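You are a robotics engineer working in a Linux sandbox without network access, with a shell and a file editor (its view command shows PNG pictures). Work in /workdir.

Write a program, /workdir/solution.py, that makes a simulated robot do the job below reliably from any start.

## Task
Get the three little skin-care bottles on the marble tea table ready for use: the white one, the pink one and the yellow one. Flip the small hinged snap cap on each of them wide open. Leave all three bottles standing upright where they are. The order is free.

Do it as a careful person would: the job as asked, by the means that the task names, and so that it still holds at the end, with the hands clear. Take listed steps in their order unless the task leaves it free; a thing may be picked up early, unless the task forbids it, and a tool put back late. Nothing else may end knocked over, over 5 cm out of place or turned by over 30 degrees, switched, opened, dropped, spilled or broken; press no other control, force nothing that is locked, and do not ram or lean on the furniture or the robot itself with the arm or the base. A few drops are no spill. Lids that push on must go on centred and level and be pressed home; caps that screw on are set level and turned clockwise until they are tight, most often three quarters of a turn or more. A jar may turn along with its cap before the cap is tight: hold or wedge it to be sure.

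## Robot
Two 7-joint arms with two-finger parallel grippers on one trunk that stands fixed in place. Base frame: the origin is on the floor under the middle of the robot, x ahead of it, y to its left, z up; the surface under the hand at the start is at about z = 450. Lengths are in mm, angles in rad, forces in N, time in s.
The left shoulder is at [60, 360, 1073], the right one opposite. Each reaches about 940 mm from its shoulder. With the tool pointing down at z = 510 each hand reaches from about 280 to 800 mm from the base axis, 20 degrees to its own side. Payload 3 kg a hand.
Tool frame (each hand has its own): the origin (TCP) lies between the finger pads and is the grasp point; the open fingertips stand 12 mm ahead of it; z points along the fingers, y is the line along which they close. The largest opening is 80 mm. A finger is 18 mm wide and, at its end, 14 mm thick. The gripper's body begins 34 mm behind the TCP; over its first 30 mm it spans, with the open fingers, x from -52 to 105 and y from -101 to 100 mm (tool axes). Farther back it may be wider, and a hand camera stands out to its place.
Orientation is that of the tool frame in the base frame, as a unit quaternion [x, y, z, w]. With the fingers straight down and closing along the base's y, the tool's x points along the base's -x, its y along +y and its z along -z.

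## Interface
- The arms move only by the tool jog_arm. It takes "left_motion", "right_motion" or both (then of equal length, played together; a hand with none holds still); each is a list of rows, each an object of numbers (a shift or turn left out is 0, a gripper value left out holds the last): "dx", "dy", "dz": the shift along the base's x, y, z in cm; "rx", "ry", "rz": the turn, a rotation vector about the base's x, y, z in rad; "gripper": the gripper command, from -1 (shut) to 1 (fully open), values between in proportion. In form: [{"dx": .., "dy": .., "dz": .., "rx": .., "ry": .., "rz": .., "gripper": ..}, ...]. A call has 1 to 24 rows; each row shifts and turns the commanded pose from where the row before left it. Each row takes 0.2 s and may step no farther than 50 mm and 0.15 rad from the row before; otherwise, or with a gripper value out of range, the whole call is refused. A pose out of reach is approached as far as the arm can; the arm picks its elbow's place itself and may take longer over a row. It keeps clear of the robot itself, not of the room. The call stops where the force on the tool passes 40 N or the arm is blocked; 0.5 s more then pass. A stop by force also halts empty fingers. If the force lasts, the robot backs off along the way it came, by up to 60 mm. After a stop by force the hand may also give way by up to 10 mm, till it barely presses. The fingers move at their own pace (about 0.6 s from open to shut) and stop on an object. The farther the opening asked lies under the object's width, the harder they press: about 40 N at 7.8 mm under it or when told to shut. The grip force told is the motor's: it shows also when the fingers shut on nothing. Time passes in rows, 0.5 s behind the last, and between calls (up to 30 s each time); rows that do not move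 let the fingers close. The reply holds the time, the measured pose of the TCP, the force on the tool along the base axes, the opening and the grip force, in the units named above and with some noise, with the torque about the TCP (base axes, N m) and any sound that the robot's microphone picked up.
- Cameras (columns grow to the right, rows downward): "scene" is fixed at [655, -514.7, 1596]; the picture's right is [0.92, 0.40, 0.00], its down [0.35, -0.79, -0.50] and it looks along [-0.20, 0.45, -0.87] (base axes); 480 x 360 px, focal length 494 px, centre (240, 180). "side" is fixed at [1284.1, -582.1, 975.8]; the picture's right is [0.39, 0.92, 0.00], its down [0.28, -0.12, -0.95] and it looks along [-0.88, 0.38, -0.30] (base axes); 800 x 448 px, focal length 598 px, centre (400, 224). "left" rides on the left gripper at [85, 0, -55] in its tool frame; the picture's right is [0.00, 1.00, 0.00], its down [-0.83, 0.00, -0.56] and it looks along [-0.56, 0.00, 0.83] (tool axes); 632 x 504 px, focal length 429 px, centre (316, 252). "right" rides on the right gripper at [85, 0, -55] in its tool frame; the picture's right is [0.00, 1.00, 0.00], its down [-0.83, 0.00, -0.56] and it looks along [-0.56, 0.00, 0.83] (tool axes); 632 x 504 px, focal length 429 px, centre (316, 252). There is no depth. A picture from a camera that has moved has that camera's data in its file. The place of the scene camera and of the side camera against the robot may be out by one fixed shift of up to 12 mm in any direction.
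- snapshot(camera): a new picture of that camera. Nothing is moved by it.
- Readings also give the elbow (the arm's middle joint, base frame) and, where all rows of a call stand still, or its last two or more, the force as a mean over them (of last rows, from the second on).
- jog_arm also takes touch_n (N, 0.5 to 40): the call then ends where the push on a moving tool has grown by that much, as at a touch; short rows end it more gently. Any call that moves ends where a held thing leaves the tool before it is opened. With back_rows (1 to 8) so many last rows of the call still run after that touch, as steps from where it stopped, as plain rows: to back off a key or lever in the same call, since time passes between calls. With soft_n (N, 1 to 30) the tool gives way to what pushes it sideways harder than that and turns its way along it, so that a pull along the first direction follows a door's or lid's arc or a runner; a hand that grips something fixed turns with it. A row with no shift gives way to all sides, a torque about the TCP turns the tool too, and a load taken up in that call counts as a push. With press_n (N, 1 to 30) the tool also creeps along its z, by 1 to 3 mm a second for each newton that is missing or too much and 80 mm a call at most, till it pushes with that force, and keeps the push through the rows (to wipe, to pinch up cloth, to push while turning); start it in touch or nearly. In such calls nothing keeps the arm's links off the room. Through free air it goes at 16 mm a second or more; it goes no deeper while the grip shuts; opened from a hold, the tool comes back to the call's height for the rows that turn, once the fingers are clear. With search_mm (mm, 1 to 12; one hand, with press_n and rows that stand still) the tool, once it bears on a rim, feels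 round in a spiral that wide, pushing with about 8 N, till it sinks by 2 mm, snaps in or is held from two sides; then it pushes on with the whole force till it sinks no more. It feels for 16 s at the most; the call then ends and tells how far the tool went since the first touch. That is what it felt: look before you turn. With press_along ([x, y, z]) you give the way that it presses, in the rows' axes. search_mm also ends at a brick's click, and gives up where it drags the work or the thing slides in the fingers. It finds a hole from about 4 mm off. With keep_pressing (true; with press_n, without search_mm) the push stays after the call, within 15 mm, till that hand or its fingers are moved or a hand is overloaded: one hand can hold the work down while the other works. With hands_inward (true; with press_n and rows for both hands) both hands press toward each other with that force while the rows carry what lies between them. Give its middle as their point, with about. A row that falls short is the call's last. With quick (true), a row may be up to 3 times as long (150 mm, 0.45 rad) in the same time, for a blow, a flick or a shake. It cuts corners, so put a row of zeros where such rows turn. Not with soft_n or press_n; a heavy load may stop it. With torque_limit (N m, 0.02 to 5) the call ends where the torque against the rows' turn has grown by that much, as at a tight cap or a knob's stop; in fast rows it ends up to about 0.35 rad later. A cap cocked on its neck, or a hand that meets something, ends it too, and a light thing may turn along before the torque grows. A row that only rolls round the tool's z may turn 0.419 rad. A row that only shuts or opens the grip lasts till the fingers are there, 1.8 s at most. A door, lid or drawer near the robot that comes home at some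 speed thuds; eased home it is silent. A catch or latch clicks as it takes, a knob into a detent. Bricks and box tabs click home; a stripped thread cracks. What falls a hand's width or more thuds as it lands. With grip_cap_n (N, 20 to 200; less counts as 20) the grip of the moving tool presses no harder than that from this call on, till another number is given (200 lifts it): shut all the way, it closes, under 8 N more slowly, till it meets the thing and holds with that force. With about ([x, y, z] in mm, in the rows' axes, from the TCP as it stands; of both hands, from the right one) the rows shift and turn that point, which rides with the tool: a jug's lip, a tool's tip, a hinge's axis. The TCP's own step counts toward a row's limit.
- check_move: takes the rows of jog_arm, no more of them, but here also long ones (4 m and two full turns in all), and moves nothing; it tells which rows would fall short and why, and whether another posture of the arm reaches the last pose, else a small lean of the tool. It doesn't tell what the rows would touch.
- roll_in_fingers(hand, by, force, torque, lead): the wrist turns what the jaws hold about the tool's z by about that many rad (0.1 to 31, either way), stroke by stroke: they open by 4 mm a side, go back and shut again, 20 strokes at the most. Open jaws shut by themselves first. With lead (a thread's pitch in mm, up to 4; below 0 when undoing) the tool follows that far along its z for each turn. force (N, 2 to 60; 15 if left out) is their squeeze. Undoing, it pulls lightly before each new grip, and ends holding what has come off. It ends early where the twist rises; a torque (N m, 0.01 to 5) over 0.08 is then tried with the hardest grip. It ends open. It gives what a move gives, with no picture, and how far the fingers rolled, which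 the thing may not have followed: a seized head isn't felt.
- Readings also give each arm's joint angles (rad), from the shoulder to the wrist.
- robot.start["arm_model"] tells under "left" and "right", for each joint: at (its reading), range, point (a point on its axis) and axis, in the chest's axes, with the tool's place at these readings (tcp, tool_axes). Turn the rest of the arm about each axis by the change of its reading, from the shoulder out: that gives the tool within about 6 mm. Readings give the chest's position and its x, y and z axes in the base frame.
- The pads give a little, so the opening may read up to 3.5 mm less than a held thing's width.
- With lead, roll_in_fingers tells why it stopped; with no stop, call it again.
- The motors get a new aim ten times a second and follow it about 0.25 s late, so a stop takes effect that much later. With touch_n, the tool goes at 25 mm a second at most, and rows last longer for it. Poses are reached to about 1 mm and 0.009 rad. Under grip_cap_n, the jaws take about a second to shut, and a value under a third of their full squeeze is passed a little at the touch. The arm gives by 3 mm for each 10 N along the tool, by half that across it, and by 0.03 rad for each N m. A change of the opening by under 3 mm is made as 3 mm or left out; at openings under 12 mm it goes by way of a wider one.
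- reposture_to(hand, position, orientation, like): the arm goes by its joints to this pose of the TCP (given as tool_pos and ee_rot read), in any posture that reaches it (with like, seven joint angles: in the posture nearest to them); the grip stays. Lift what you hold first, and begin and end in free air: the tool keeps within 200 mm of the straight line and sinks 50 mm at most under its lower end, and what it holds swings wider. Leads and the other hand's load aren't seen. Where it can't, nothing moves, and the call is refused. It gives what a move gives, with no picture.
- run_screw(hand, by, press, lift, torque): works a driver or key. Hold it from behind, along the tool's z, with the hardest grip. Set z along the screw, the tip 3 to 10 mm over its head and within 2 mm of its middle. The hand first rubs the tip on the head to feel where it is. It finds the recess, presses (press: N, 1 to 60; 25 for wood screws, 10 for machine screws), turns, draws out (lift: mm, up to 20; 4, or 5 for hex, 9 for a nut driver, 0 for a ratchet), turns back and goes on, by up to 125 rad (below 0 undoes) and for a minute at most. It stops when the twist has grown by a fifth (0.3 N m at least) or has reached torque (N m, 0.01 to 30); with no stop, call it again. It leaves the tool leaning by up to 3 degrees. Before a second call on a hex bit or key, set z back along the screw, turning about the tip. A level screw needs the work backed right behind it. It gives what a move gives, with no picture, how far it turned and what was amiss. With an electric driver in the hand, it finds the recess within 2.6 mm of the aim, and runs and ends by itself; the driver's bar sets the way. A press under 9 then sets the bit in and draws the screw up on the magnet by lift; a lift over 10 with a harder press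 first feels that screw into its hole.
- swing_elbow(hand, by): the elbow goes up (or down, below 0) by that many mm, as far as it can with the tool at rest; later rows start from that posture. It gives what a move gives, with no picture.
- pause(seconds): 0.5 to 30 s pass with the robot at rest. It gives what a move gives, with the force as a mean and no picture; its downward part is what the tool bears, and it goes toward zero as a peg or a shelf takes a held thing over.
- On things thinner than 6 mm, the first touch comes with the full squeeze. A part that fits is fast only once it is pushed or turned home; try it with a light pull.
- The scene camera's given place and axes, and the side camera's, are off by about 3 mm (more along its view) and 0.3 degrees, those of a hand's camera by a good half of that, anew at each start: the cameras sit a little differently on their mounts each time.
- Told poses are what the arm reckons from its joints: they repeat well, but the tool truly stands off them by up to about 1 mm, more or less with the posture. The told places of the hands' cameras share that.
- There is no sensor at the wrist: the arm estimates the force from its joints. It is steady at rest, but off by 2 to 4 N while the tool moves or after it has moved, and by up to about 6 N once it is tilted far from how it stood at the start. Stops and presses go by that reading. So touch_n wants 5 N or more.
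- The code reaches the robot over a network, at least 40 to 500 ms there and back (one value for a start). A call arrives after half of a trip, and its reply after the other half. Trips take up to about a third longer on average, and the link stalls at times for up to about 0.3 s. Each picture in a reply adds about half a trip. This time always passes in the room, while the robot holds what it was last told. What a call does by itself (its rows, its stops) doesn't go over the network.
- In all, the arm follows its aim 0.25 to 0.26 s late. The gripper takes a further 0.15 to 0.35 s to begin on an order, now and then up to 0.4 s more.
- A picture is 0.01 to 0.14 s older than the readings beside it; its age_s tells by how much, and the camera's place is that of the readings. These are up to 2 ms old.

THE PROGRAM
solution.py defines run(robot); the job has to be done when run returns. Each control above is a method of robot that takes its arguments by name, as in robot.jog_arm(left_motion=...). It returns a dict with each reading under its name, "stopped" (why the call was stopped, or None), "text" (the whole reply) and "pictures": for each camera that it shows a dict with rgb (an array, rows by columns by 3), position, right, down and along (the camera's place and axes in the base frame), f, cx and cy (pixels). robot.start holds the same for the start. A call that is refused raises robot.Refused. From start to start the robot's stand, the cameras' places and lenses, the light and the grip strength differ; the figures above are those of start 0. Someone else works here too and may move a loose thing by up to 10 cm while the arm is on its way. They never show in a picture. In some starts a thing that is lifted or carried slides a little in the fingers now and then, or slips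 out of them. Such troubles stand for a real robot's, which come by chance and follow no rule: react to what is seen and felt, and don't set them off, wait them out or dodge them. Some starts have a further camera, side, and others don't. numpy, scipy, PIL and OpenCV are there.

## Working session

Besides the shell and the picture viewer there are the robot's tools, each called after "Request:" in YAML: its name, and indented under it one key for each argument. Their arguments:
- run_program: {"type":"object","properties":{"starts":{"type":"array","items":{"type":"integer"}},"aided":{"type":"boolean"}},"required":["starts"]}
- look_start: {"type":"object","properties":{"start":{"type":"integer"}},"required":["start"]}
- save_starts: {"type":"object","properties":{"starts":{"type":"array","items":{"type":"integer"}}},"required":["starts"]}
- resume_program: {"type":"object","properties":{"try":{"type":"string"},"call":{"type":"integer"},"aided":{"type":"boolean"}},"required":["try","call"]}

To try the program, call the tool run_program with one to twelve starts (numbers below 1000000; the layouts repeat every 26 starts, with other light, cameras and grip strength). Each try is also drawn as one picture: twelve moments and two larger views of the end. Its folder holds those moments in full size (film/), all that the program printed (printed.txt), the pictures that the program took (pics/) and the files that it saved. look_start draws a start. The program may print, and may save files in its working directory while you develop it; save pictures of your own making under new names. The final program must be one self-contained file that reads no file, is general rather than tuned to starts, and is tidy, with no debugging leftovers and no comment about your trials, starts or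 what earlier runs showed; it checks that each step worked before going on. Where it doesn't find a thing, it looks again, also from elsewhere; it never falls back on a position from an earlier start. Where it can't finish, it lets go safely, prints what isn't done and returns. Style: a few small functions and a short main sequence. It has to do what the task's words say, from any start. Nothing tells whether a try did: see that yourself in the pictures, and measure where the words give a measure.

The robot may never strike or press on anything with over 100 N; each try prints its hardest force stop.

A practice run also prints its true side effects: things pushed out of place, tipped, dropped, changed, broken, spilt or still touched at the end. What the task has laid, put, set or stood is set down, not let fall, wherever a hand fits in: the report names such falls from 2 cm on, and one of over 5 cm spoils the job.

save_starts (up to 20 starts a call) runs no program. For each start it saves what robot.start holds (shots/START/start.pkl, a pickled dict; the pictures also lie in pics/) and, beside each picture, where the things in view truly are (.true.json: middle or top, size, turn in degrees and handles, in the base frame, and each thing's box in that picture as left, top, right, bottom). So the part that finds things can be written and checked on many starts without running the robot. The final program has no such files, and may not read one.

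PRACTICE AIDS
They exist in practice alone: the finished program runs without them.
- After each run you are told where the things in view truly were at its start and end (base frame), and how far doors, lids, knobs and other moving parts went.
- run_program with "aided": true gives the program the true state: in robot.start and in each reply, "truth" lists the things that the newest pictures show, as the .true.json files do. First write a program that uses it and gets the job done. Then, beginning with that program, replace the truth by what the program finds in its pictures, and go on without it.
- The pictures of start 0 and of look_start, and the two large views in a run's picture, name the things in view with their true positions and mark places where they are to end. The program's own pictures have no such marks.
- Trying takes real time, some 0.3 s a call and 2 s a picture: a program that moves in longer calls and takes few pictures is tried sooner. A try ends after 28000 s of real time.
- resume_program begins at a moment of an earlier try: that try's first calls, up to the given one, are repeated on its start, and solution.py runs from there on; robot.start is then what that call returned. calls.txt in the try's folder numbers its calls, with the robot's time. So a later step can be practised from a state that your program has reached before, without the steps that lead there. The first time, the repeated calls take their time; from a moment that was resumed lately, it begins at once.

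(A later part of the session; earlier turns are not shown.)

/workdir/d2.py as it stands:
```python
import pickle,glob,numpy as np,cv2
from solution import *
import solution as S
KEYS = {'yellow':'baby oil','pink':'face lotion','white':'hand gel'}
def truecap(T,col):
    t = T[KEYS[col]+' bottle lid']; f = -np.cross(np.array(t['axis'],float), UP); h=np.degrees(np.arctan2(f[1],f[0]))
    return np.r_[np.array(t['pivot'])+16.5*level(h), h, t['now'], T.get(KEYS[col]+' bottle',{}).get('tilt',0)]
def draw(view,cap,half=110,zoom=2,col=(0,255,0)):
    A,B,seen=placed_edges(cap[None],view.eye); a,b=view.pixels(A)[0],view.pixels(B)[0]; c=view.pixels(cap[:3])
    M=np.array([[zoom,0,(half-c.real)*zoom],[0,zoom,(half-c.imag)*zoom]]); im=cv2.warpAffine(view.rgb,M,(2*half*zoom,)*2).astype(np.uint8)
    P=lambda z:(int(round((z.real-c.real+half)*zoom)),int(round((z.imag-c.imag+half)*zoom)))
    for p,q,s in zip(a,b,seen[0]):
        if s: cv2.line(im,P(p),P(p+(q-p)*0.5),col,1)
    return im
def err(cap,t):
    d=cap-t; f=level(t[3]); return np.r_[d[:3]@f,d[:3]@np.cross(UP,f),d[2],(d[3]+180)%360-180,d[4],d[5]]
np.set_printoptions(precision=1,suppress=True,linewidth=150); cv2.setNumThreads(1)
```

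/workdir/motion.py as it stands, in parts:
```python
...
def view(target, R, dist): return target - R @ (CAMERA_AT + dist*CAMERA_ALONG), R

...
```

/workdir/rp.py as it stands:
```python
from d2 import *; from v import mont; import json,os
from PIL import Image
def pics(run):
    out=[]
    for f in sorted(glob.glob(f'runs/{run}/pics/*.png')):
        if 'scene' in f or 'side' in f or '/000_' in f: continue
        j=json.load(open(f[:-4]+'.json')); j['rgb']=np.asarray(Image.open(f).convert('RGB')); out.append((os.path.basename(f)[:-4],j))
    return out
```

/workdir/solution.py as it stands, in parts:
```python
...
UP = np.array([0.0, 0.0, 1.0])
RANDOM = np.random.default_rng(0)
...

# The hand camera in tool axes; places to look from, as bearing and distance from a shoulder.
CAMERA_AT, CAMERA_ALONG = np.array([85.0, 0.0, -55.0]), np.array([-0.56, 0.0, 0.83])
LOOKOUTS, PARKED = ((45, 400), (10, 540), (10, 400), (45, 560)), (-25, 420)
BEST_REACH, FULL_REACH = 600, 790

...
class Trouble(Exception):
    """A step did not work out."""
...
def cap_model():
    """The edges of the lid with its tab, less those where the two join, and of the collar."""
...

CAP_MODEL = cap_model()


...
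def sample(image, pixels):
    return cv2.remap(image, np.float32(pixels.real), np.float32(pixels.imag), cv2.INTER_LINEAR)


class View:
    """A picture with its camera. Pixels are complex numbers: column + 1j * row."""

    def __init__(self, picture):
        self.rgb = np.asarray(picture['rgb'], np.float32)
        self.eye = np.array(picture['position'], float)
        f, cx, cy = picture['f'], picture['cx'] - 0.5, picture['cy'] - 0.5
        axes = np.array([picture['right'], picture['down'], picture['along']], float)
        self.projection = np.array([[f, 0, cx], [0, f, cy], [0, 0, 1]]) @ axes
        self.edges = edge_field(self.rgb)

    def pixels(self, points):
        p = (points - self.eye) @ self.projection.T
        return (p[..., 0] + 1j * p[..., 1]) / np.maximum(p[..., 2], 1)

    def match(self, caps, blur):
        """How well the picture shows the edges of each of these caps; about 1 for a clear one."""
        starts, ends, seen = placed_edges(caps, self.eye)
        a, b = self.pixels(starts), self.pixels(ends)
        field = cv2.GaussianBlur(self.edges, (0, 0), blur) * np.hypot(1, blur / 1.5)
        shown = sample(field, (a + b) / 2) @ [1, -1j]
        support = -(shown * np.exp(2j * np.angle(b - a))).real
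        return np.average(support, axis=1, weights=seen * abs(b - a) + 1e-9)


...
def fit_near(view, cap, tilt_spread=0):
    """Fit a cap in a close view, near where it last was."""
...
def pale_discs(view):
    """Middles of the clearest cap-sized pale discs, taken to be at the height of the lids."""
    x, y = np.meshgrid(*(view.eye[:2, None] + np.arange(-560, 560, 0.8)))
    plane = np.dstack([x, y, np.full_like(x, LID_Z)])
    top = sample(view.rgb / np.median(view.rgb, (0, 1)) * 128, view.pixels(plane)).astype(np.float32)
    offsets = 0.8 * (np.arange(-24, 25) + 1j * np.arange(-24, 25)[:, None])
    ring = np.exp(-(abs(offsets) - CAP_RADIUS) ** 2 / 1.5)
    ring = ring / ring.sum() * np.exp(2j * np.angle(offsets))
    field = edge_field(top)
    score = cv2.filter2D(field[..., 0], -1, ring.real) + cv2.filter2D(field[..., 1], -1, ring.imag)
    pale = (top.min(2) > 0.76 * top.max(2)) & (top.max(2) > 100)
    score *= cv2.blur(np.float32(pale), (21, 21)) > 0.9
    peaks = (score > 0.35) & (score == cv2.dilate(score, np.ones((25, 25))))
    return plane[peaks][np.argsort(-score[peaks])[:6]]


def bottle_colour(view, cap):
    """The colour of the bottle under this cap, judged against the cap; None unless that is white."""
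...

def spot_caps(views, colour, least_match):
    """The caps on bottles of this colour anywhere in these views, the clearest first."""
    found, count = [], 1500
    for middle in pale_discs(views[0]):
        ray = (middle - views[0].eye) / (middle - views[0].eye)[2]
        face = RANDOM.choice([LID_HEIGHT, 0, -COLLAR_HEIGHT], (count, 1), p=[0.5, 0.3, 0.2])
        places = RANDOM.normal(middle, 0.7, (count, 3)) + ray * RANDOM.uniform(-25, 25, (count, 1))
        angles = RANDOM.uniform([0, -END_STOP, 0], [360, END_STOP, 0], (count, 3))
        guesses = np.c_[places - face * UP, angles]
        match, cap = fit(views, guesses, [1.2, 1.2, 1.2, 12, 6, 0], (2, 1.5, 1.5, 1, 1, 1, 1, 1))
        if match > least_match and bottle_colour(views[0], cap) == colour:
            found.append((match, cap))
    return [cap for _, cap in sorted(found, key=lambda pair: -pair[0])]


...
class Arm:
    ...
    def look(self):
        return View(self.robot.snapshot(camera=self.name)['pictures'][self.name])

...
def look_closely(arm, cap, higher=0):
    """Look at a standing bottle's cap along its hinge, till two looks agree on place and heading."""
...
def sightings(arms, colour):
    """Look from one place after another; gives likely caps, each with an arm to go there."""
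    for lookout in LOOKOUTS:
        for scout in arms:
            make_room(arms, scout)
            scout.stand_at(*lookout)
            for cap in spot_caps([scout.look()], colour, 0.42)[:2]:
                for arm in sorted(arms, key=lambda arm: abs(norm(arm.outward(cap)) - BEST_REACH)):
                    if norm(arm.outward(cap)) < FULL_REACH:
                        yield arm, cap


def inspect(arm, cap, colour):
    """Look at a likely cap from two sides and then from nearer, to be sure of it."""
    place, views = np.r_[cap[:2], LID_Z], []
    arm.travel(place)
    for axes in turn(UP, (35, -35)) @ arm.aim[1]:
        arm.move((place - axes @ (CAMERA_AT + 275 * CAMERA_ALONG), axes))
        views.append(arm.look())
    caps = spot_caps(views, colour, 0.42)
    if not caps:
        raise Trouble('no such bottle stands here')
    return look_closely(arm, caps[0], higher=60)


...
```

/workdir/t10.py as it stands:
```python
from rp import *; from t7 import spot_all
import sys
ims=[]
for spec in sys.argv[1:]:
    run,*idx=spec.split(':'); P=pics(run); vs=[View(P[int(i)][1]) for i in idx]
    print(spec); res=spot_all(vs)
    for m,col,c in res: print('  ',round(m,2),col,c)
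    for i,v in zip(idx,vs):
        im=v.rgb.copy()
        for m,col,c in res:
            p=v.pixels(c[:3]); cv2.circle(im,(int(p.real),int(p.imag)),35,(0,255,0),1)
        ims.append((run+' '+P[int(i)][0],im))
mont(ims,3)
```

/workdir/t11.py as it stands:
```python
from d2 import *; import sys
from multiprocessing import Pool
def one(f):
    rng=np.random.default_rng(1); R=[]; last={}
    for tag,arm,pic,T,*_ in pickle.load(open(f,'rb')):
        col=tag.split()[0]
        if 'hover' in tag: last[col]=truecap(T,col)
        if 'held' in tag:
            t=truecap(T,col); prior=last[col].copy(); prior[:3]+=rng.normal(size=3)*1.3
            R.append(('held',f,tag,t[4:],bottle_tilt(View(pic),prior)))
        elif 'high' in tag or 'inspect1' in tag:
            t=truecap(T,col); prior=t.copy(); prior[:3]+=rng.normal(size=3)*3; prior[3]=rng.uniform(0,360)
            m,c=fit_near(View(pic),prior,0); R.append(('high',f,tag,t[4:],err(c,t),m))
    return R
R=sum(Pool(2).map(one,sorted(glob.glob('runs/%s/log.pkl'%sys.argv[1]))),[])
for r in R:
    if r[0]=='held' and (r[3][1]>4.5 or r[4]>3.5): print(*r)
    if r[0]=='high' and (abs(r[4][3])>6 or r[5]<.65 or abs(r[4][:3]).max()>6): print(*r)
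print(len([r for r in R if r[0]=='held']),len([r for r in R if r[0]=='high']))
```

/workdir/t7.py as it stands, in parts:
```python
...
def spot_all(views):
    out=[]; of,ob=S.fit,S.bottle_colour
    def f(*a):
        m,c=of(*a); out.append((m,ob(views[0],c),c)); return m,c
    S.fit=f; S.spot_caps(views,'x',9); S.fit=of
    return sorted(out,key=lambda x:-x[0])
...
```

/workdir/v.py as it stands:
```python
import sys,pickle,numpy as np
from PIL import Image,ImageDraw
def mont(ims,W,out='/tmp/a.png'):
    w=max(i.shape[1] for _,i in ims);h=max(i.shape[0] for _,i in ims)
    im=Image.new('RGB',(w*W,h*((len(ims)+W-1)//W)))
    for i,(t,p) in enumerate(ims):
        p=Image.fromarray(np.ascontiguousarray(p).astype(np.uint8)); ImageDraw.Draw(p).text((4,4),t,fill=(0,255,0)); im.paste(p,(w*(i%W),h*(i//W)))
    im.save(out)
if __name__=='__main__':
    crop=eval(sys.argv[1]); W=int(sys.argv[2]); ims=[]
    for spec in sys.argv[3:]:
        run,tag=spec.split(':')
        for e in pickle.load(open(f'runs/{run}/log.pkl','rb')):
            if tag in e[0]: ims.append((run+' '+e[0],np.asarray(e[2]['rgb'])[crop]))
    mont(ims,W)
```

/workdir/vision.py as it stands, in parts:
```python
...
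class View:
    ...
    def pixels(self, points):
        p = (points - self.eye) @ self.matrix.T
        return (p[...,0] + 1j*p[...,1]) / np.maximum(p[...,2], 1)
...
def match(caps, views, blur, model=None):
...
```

View /tmp/a.png

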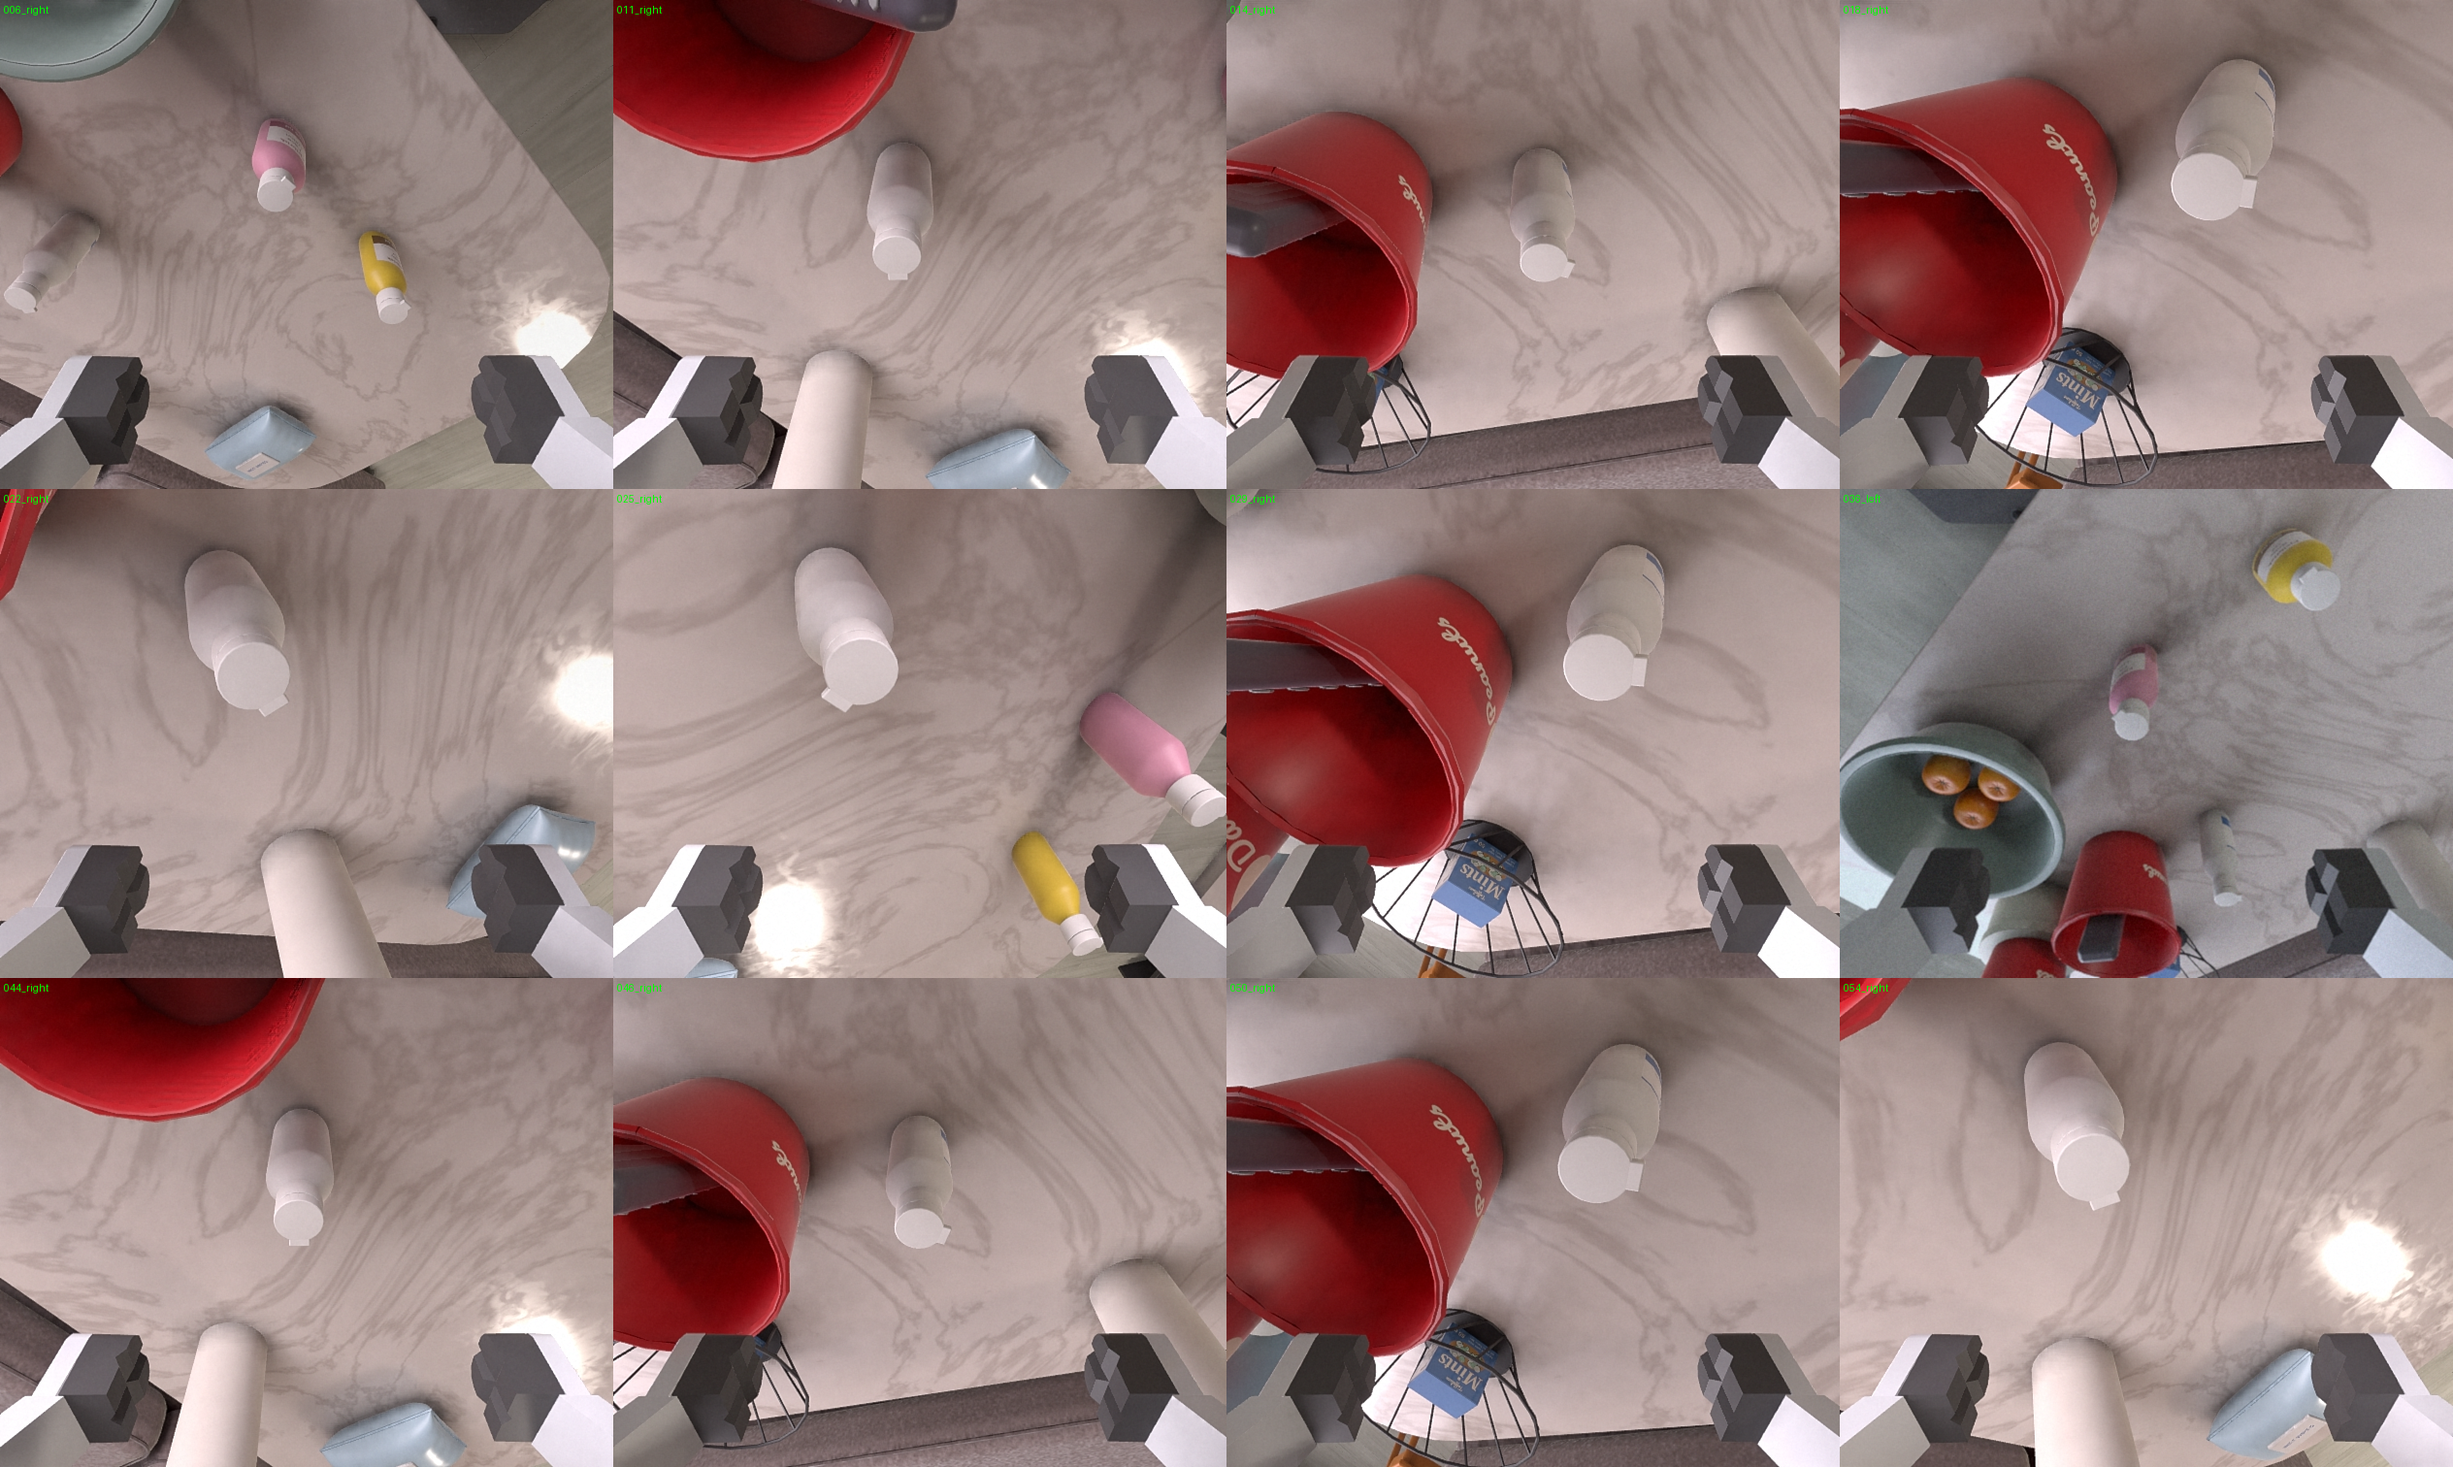

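```bash
cd /workdir && cat > t12.py <<'E'
from rp import *
import sys
P=pics('018_start106'); ims=[]
t=np.r_[715,-140,588,55,0,0.]
for i in (3,4,5,6,10,11):
    v=View(P[i][1]); m,c=fit_near(v,t.copy())
    g=t+RANDOM.normal(size=(3000,6))*[3,3,3,3,0,0]
    for b in (4,3,2,1.5,1,1,1,1):
        g=g[np.argsort(-v.match(g,b))[:20]]; g0=g[0].copy(); g=np.repeat(g,20,0); g[1:]+=RANDOM.normal(size=(399,6))*[.3,.3,.3,1,0,0]*b
    print(P[i][0],round(m,2),err(c,t),'| shut',v.match(g0[None],1).round(2).tolist(),err(g0,t))
    ims+=[('free',draw(v,c,half=65,zoom=3)),('shut',draw(v,g0,half=65,zoom=3))]
    if i==3:
        e=np.linalg.norm(v.edges,axis=2); v2=View(P[i][1]); v2.rgb=np.dstack([e*170]*3).clip(0,255); E=draw(v2,g0,half=65,zoom=3,col=(0,0,0)); 
mont(ims+[('edges',E)],5)
E
python t12.py
```

```text
018_right 0.74 [  -0.7    0.3   -0.6 -118.2   22.3    0. ] | shut [0.73] [1.3 4.7 1.8 1.3 0.  0. ]
022_right 0.81 [ 4.2  2.3 -6.9  1.  25.4  0. ] | shut [0.66] [ 0.8  0.2 -6.   3.9  0.   0. ]
025_right 0.91 [-2.9 -0.6  1.1 -1.7  0.   0. ] | shut [0.91] [-2.9 -0.5  0.9 -1.8  0.   0. ]
029_right 0.76 [  -1.1    0.3   -1.8 -120.9   21.1    0. ] | shut [0.7] [1.  4.1 0.6 1.4 0.  0. ]
050_right 0.8 [  -1.6   -2.9   -9.1 -107.7   21.8    0. ] | shut [0.7] [ 0.4  3.8 -0.   1.2  0.   0. ]
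054_right 0.78 [  4.4   2.2 -10.3  -0.5  20.7   0. ] | shut [0.73] [-2.   1.  -1.5  3.1  0.   0. ]
```

View /tmp/a.png

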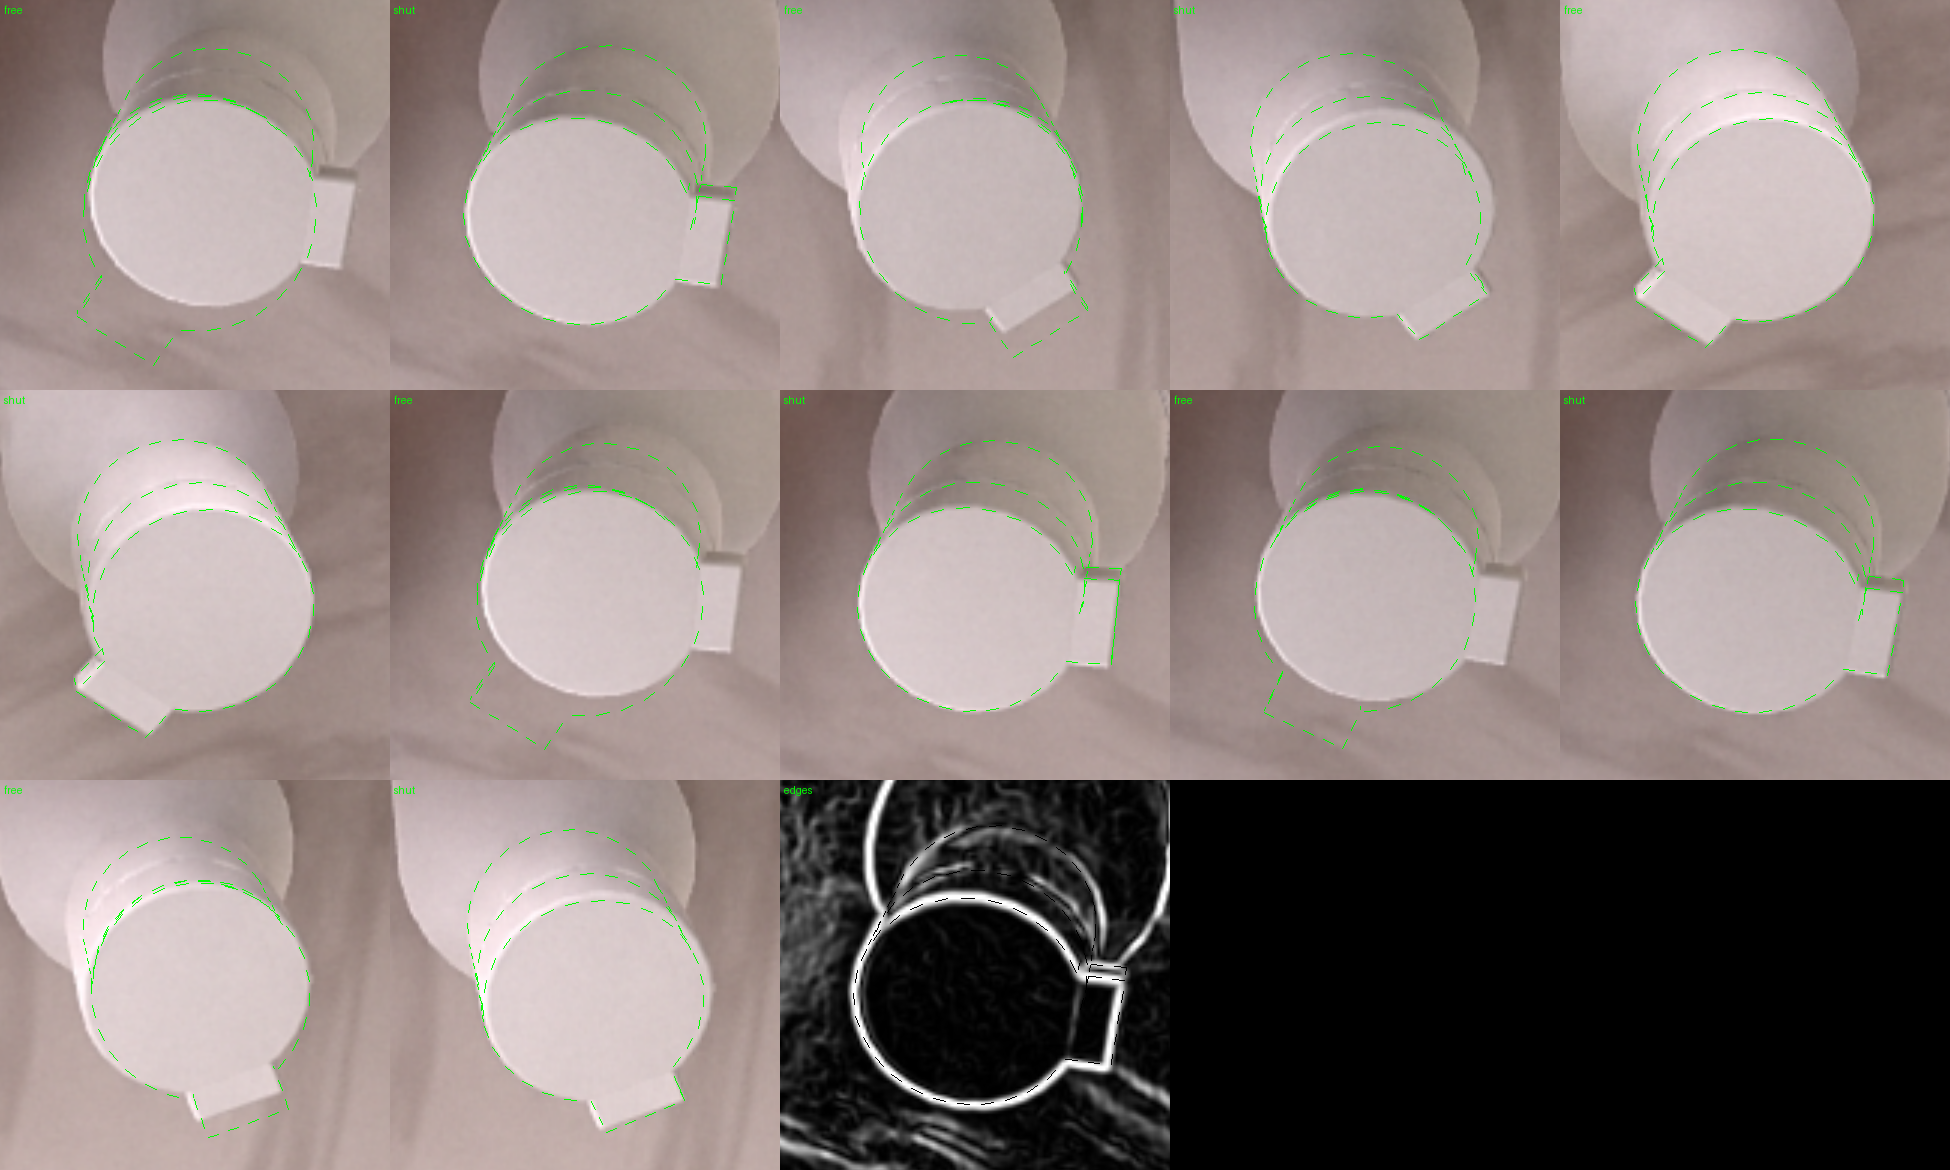

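```bash
cd /workdir && cp solution.py sol_v2.py && python - <<'E'
s=open('solution.py').read()
def sub(a,b):
    global s
    assert s.count(a)==1,(a,s.count(a)); s=s.replace(a,b)
sub('''CAP_MODEL = cap_model()
''','''def stacked_pairs(edges):
    """Index pairs of level edges that lie straight over each other, each also with itself."""
    ends = edges[:, :2, :2].reshape(-1, 4)
    lies_level = edges[:, 0, 2] == edges[:, 1, 2]
    stacked = (norm(ends[:, None] - ends, axis=2) < 0.1) & lies_level
    return np.nonzero(stacked | np.eye(len(edges), dtype=bool))


CAP_MODEL = cap_model()
STACKED = stacked_pairs(np.concatenate(CAP_MODEL))
''')
sub('''        support = -(shown * np.exp(2j * np.angle(b - a))).real
        return np.average(support, axis=1, weights=seen * abs(b - a) + 1e-9)
''','''        support = -(shown * np.exp(2j * np.angle(b - a))).real
        return np.average(support, axis=1, weights=seen * abs(b - a) / crowding(a, b, seen, blur) + 1e-9)
''')
sub('''class View:
''','''def crowding(a, b, seen, blur):
    """For each edge from pixel a to pixel b, how many of the cap's edges fall on the same line."""
    one, other = STACKED
    gap = (((a + b)[:, other] - (a + b)[:, one]) / 2 * np.exp(-1j * np.angle(b - a))[:, one]).imag
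    overlap = seen[:, other] * np.exp(-(gap / (2 + blur)) ** 2)
    return np.add.reduceat(overlap, np.unique(one, return_index=True)[1], axis=1).clip(1)


class View:
''')
open('solution.py','w').write(s)
E
export OMP_NUM_THREADS=1 OPENBLAS_NUM_THREADS=1; python t12.py; time python t11.py '01[236]_*'
```

```text
018_right 0.85 [1.6 5.3 2.2 1.  1.4 0. ] | shut [0.84] [1.3 4.5 1.4 1.2 0.  0. ]
022_right 0.74 [-3.3  2.4  1.1 -0.1  0.8  0. ] | shut [0.77] [-4.3  2.6  2.9 -0.6  0.   0. ]
025_right 1.0 [-2.9 -0.7  1.1 -1.7  0.   0. ] | shut [1.0] [-2.8 -0.5  0.7 -1.9  0.   0. ]
029_right 0.84 [1.4 4.7 1.4 0.8 1.8 0. ] | shut [0.83] [1.2 4.8 1.8 0.6 0.  0. ]
050_right 0.85 [0.7 4.9 1.5 1.1 1.2 0. ] | shut [0.84] [ 0.5  4.6  1.3 -0.   0.   0. ]
054_right 0.76 [-2.5  1.4 -0.4  1.5  0.   0. ] | shut [0.8] [-5.3  1.6  3.7  0.4  0.   0. ]
high runs/012_start1/log.pkl pink high up [62.3  0. ] [ -0.5  -2.2  -2.6 -90.6 -40.9   0. ] 0.8893209338104127
held runs/016_start11/log.pkl yellow held8 [0.1 5. ] 3.702448440435324
held runs/016_start11/log.pkl yellow held12 [0.1 9. ] 7.067644995580199
held runs/016_start11/log.pkl yellow heldback [-0.  7.] 6.024675207993936
held runs/016_start11/log.pkl yellow held12 [0.1 7. ] 6.379908890201987
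held runs/016_start11/log.pkl yellow held16 [ 0.1 11. ] 9.854781703902631
held runs/016_start11/log.pkl yellow heldback [-0.  7.] 6.362479451611852
109 92
real	3m40.343s
user	6m8.215s
sys	0m26.909s
```

```bash
cd /workdir && cat > t13.py <<'E'
from rp import *; from t7 import spot_all
import sys,re
from multiprocessing import Pool
BASE={'white':np.r_[715,-140,588,55,0,0.],'pink':np.r_[430,-30,588,180,0,0.],'yellow':np.r_[450,170,578,180,0,0.]}
def layout(run):
    y=float(re.findall(r'yellow bottle: \w+ hand to \[\s*\S+\s+(\S+)\]',open(f'runs/{run}/printed.txt').read())[-1])
    d=round((y-170)/50)*50; return {k:v+[0,d,0,0,0,0] for k,v in BASE.items()}
def jobs(run):
    P=pics(run); T=layout(run); i=0; J=[]
    while i<len(P):
        z=P[i][1]['position'][2]
        if z>900: J.append((run,'survey',[P[i]],T))
        elif 812<z<835 and i+1<len(P) and 812<P[i+1][1]['position'][2]<835: J.append((run,'inspect',P[i:i+2],T)); i+=1
        i+=1
    return J
def one(job):
    run,kind,P,T=job; vs=[View(j) for _,j in P]; v=vs[0]; R=[]; hit=set()
    for s,colour,c in spot_all(vs):
        who=[k for k,t in T.items() if abs(v.pixels(t[:3])-v.pixels(c[:3]))<(14 if kind=='survey' else 18)]; who=who[0] if who else None
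        dup=who in hit and who; hit.add(who)
        R.append(dict(run=run,k=P[0][0],kind=kind,who=who,dup=bool(dup),colour=colour,s=s,cap=c,err=err(c,T[who]) if who else None,im=draw(v,c,half=50,zoom=2),each=[w.match(c[None],1.5)[0] for w in vs],cols=[bottle_colour(w,c) for w in vs]))
    for c,t in T.items():
        px=v.pixels(t[:3]+10*UP)
        if c not in hit and 15<px.real<617 and 15<px.imag<490 and not (px.imag>355 and abs(px.real-316)>145): print('missed',run,kind,P[0][0],c,np.round(px))
    return R
if __name__=='__main__':
    J=[j for f in sorted(glob.glob('runs/'+sys.argv[1])) for j in jobs(f.split('/')[1])]; print(len(J))
    R=sum(Pool(2).map(one,J,1),[]); pickle.dump(R,open('/tmp/R.pkl','wb'))
E
cat > t14.py <<'E'
import pickle,numpy as np
from v import mont
np.set_printoptions(precision=2,suppress=True,linewidth=150)
R=pickle.load(open('/tmp/R.pkl','rb'))
for kind in ('survey','inspect'):
  for who in ('white','pink','yellow'):
    r=[x for x in R if x['who']==who and x['kind']==kind and not x['dup']]
    print(kind,who,len(r),np.percentile([x['s'] for x in r],[0,10,50]),'heading bad',sum(abs(x['err'][3])>10 for x in r),'colour bad',[(x['run'][9:],x['k'],x['colour'],int(x['cap'][4])) for x in r if x['colour']!=who])
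bad=sorted([x for x in R if not x['who'] and x['colour'] and x['s']>0.33],key=lambda x:-x['s']-(x['kind']=='inspect'))
print(len(bad))
for i,x in enumerate(bad[:30]): print(i,x['run'][9:],x['kind'],round(x['s'],2),x['cap'].round(),np.array(x['each']),x['cols'])
weak=sorted([x for x in R if x['who'] and x['kind']=='inspect' and not x['dup']],key=lambda x:x['s'])[:10]
for x in weak: print('weak',x['run'][9:],x['k'],x['who'],round(x['s'],2),x['err'].round(),np.array(x['each']),x['cols'])
mont([('%d %s %.2f'%(i,x['kind'],x['s']),x['im']) for i,x in enumerate(bad[:30]+weak)],10)
E
export OMP_NUM_THREADS=1 OPENBLAS_NUM_THREADS=1; time python t13.py '01[78]_*'; python t14.py
```

```text
75
missed 017_start100 survey 143_right pink (286+206j)
survey white 28 [0.54 0.59 0.63] heading bad 8 colour bad []
survey pink 31 [0.8  0.86 0.93] heading bad 1 colour bad []
survey yellow 33 [0.78 0.81 0.89] heading bad 0 colour bad []
inspect white 21 [0.36 0.42 0.66] heading bad 3 colour bad []
inspect pink 10 [0.33 0.63 0.84] heading bad 0 colour bad []
inspect yellow 14 [0.29 0.31 0.83] heading bad 3 colour bad [('103', '077_left', None, 0), ('104', '112_left', None, 2), ('106', '173_left', None, 0)]
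43
0 106 inspect 0.48 [ 938. -485.  574.   51.    2.    0.] [0.59 0.44] ['white', 'white']
1 107 inspect 0.41 [ 384. -572.  577.  276.    0.    0.] [0.52 0.32] ['white', 'white']
2 107 inspect 0.39 [857. -91. 616. 355.   3.   0.] [0.51 0.29] ['white', 'white']
3 106 inspect 0.38 [ 932. -517.  574.   28.    4.    0.] [0.58 0.24] ['white', 'white']
4 106 inspect 0.37 [ 801. -438.  563.   97.    0.    0.] [0.6  0.18] ['white', 'white']
5 107 inspect 0.37 [626. 352. 557.   2.   8.   0.] [0.3  0.44] ['white', None]
6 106 inspect 0.34 [906. -70. 596. 214. 144.   0.] [0.52 0.15] ['white', None]
7 104 inspect 0.34 [ 698. -219.  595.  109.    1.    0.] [0.44 0.26] ['white', 'white']
8 100 survey 0.86 [449. -29. 576. 180. 142.   0.] [0.88] ['pink']
9 107 survey 0.83 [464. -84. 583. 358.  20.   0.] [0.8] ['white']
10 104 survey 0.83 [477. -77. 580.  19.  65.   0.] [0.83] ['white']
11 108 survey 0.79 [464.  16. 589.  -0.   6.   0.] [0.75] ['white']
12 103 survey 0.7 [462. -32. 588.  -1.   7.   0.] [0.67] ['white']
13 107 survey 0.7 [756. -61. 615.  10.  58.   0.] [0.69] ['white']
14 107 survey 0.69 [751. -61. 618. 370.  45.   0.] [0.69] ['white']
15 105 survey 0.68 [459.  14. 596.   3.   2.   0.] [0.66] ['white']
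16 106 survey 0.68 [460. -30. 600.  34.  69.   0.] [0.68] ['white']
17 102 survey 0.68 [464. -32. 586.   2.   3.   0.] [0.65] ['white']
18 100 survey 0.66 [480. -30. 596.  28.  71.   0.] [0.67] ['white']
19 106 survey 0.61 [ 860. -488.  601.  363.    6.    0.] [0.66] ['white']
20 101 survey 0.6 [460. -33. 594.   3.   4.   0.] [0.59] ['white']
21 107 survey 0.57 [ 264. -219.  620.  157.   61.    0.] [0.63] ['white']
22 106 survey 0.55 [932. -42. 585. 177.  40.   0.] [0.54] ['white']
23 104 survey 0.53 [334. 335. 587. 294.  39.   0.] [0.52] ['white']
24 106 survey 0.53 [ 865. -523.  560.  342.   32.    0.] [0.57] ['white']
25 104 survey 0.52 [336. 345. 580. 296.  40.   0.] [0.51] ['white']
26 104 survey 0.52 [336. 344. 580. 293.  39.   0.] [0.51] ['white']
27 101 survey 0.49 [ 845. -319.  581.  278.  140.    0.] [0.5] ['white']
28 106 survey 0.48 [ 861. -345.  589.  156.  140.    0.] [0.51] ['white']
29 106 survey 0.47 [859. -17. 604. 167.   3.   0.] [0.47] ['white']
weak 106 173_left yellow 0.29 [   5.    4.    8. -154.    0.    0.] [0.57 0.  ] [None, None]
weak 104 112_left yellow 0.31 [   3.    5.   10. -136.    3.    0.] [0.61 0.  ] [None, None]
weak 103 077_left yellow 0.32 [   8.    6.    9. -139.    0.    0.] [0.63 0.  ] [None, None]
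weak 107 026_left pink 0.33 [-6.  1. -3. -4.  0.  0.] [0.64 0.  ] ['pink', None]
weak 104 112_left white 0.36 [ -0.   3.  -6. -37.   1.   0.] [0.56 0.14] ['white', None]
weak 106 173_left white 0.4 [ 1. -5. -5.  7.  3.  0.] [0.53 0.24] ['white', None]
weak 100 075_left white 0.42 [  1.  -5. -12. -43.   2.   0.] [0.54 0.28] ['white', None]
weak 102 092_left white 0.47 [ -0.  -3.  -4.   2. 149.   0.] [0.54 0.38] ['white', 'white']
weak 103 077_left white 0.51 [  2.  -4. -15. -36.   2.   0.] [0.54 0.45] ['white', 'white']
weak 107 117_left white 0.55 [ -1.   2.   2.  -1. 148.   0.] [0.61 0.41] ['white', None]
real	5m1.791s
user	9m4.950s
sys	0m28.983s
```

View /tmp/a.png

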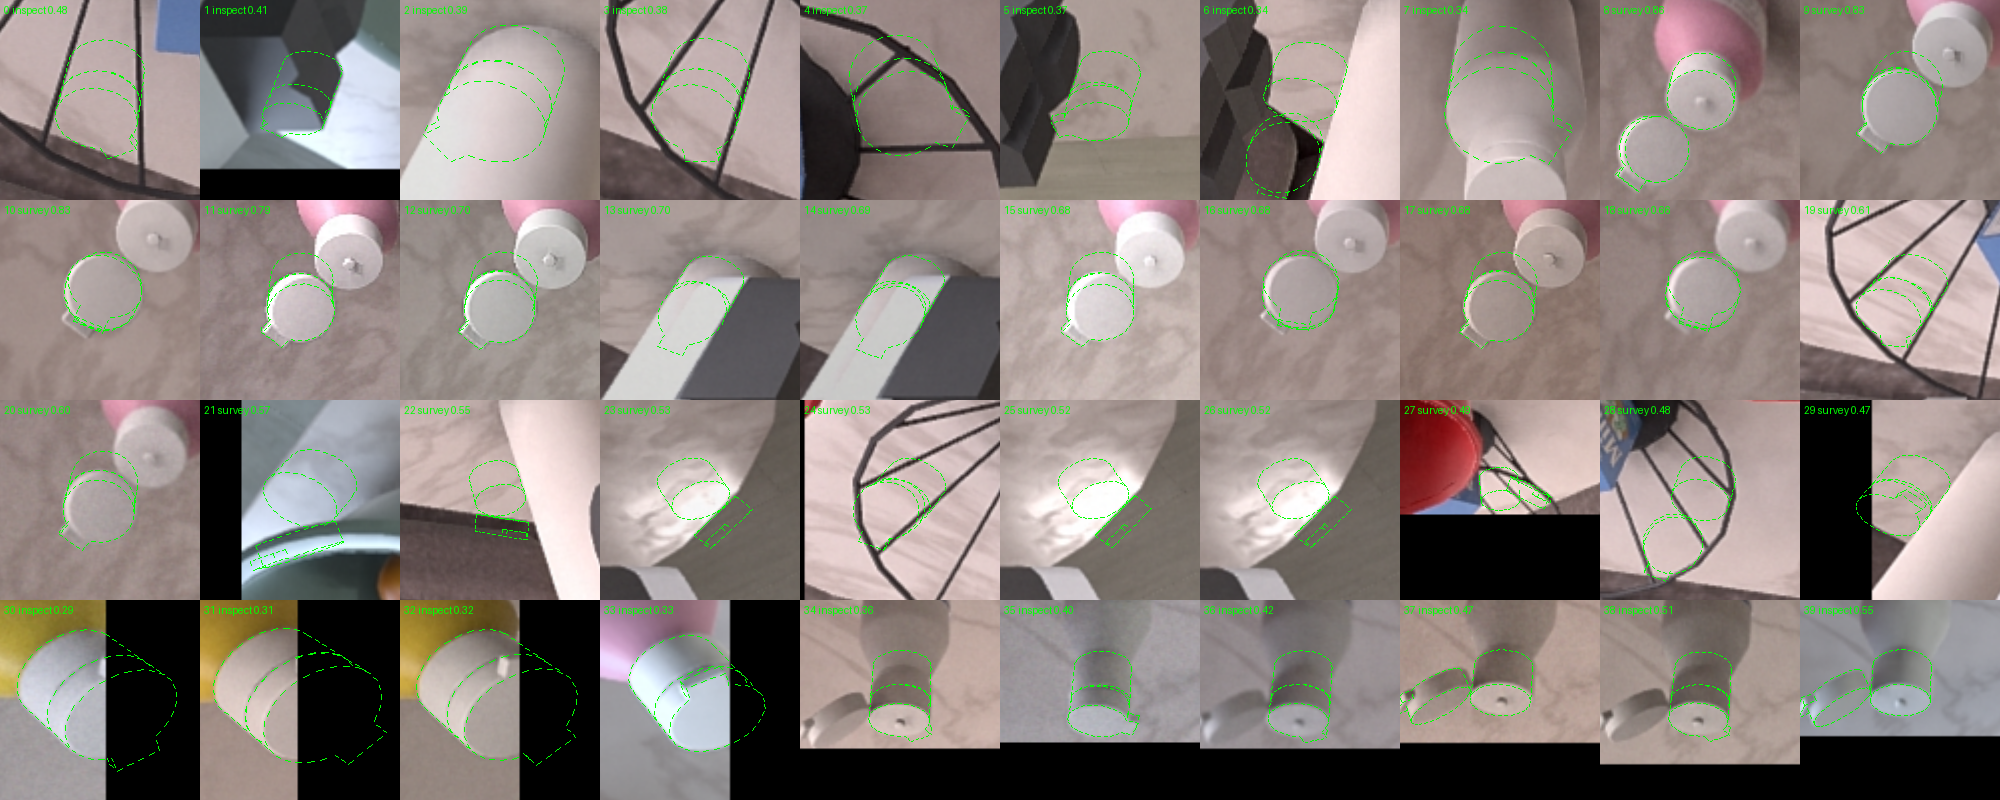

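```bash
cd /workdir && python - <<'E'
import pickle,numpy as np
R=pickle.load(open('/tmp/R.pkl','rb'))
print([(x['run'][9:],x['k'],round(x['s'],2),int(x['err'][3])) for x in R if x['who']=='white' and x['kind']=='inspect' and not x['dup'] and x['s']>0.5])
s=open('solution.py').read()
def sub(a,b):
    global s
    assert s.count(a)==1,(a,s.count(a)); s=s.replace(a,b)
sub('''    top = sample(view.rgb / np.median(view.rgb, (0, 1)) * 128, view.pixels(plane)).astype(np.float32)
''','''    balanced = view.rgb / np.median(view.rgb, (0, 1)) * 128
    for finger in FINGERS_IN_PICTURE:
        balanced[finger] = 0
    top = sample(balanced, view.pixels(plane))
''')
sub('''# The hand camera in tool axes; places to look from, as bearing and distance from a shoulder.
CAMERA_AT, CAMERA_ALONG = np.array([85.0, 0.0, -55.0]), np.array([-0.56, 0.0, 0.83])
LOOKOUTS, PARKED = ((45, 400), (10, 540), (10, 400), (45, 560)), (-25, 420)
''','''# The hand camera in tool axes, and where it sees the open fingers.
CAMERA_AT, CAMERA_ALONG = np.array([85.0, 0.0, -55.0]), np.array([-0.56, 0.0, 0.83])
FINGERS_IN_PICTURE = np.s_[370:, :160], np.s_[370:, -160:]

# Places for a hand, as bearing (inward from straight ahead) and distance from its shoulder.
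LOOKOUTS, PARKED = ((35, 460), (10, 540), (50, 380), (10, 380), (50, 560)), (-25, 420)
''')
sub('''    caps = spot_caps(views, colour, 0.42)
    if not caps:
        raise Trouble('no such bottle stands here')
    return look_closely(arm, caps[0], higher=60)
''','''    for cap in spot_caps(views, colour):
        if norm(cap[:3] - place) < 70:
            return look_closely(arm, cap, higher=60)
    raise Trouble('no such bottle stands here')
''')
sub("spot_caps([scout.look()], colour, 0.42)","spot_caps([scout.look()], colour)")
sub("def spot_caps(views, colour, least_match):","def spot_caps(views, colour):")
sub("match > least_match","match > 0.48")
open('solution.py','w').write(s)
E
sed -i "s/S.spot_caps(views,'x',9)/S.spot_caps(views,'x')/" t7.py; python t10.py 018_start106:0 | head -8
```

```text
[('100', '011_right', np.float64(0.63), 0), ('101', '011_right', np.float64(0.56), -1), ('101', '031_right', np.float64(0.56), -1), ('101', '094_left', np.float64(0.66), 0), ('102', '011_right', np.float64(0.7), 0), ('103', '011_right', np.float64(0.76), 0), ('103', '077_left', np.float64(0.51), -35), ('104', '040_right', np.float64(0.71), -1), ('105', '011_right', np.float64(0.61), -1), ('105', '038_left', np.float64(0.72), -2), ('106', '011_right', np.float64(0.67), 0), ('106', '044_right', np.float64(0.67), 0), ('106', '097_right', np.float64(0.67), 0), ('106', '147_right', np.float64(0.68), 1), ('107', '050_right', np.float64(0.79), -2), ('107', '117_left', np.float64(0.55), 0), ('108', '011_right', np.float64(0.72), 2)]
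018_start106:0
   0.94 pink [425.3 -33.2 593.4 180.    0.2   0. ]
   0.89 yellow [447.6 169.9 576.4 180.2   1.6   0. ]
   0.86 yellow [443.3 162.  585.7 180.3   1.2   0. ]
   0.73 white [ 698.  -141.4  598.9   54.5    0.     0. ]
   0.34 white [ 592.6 -186.1  616.8   13.7  128.8    0. ]
   0.28 white [ 806.7 -110.5  577.8  214.4   37.9    0. ]
```

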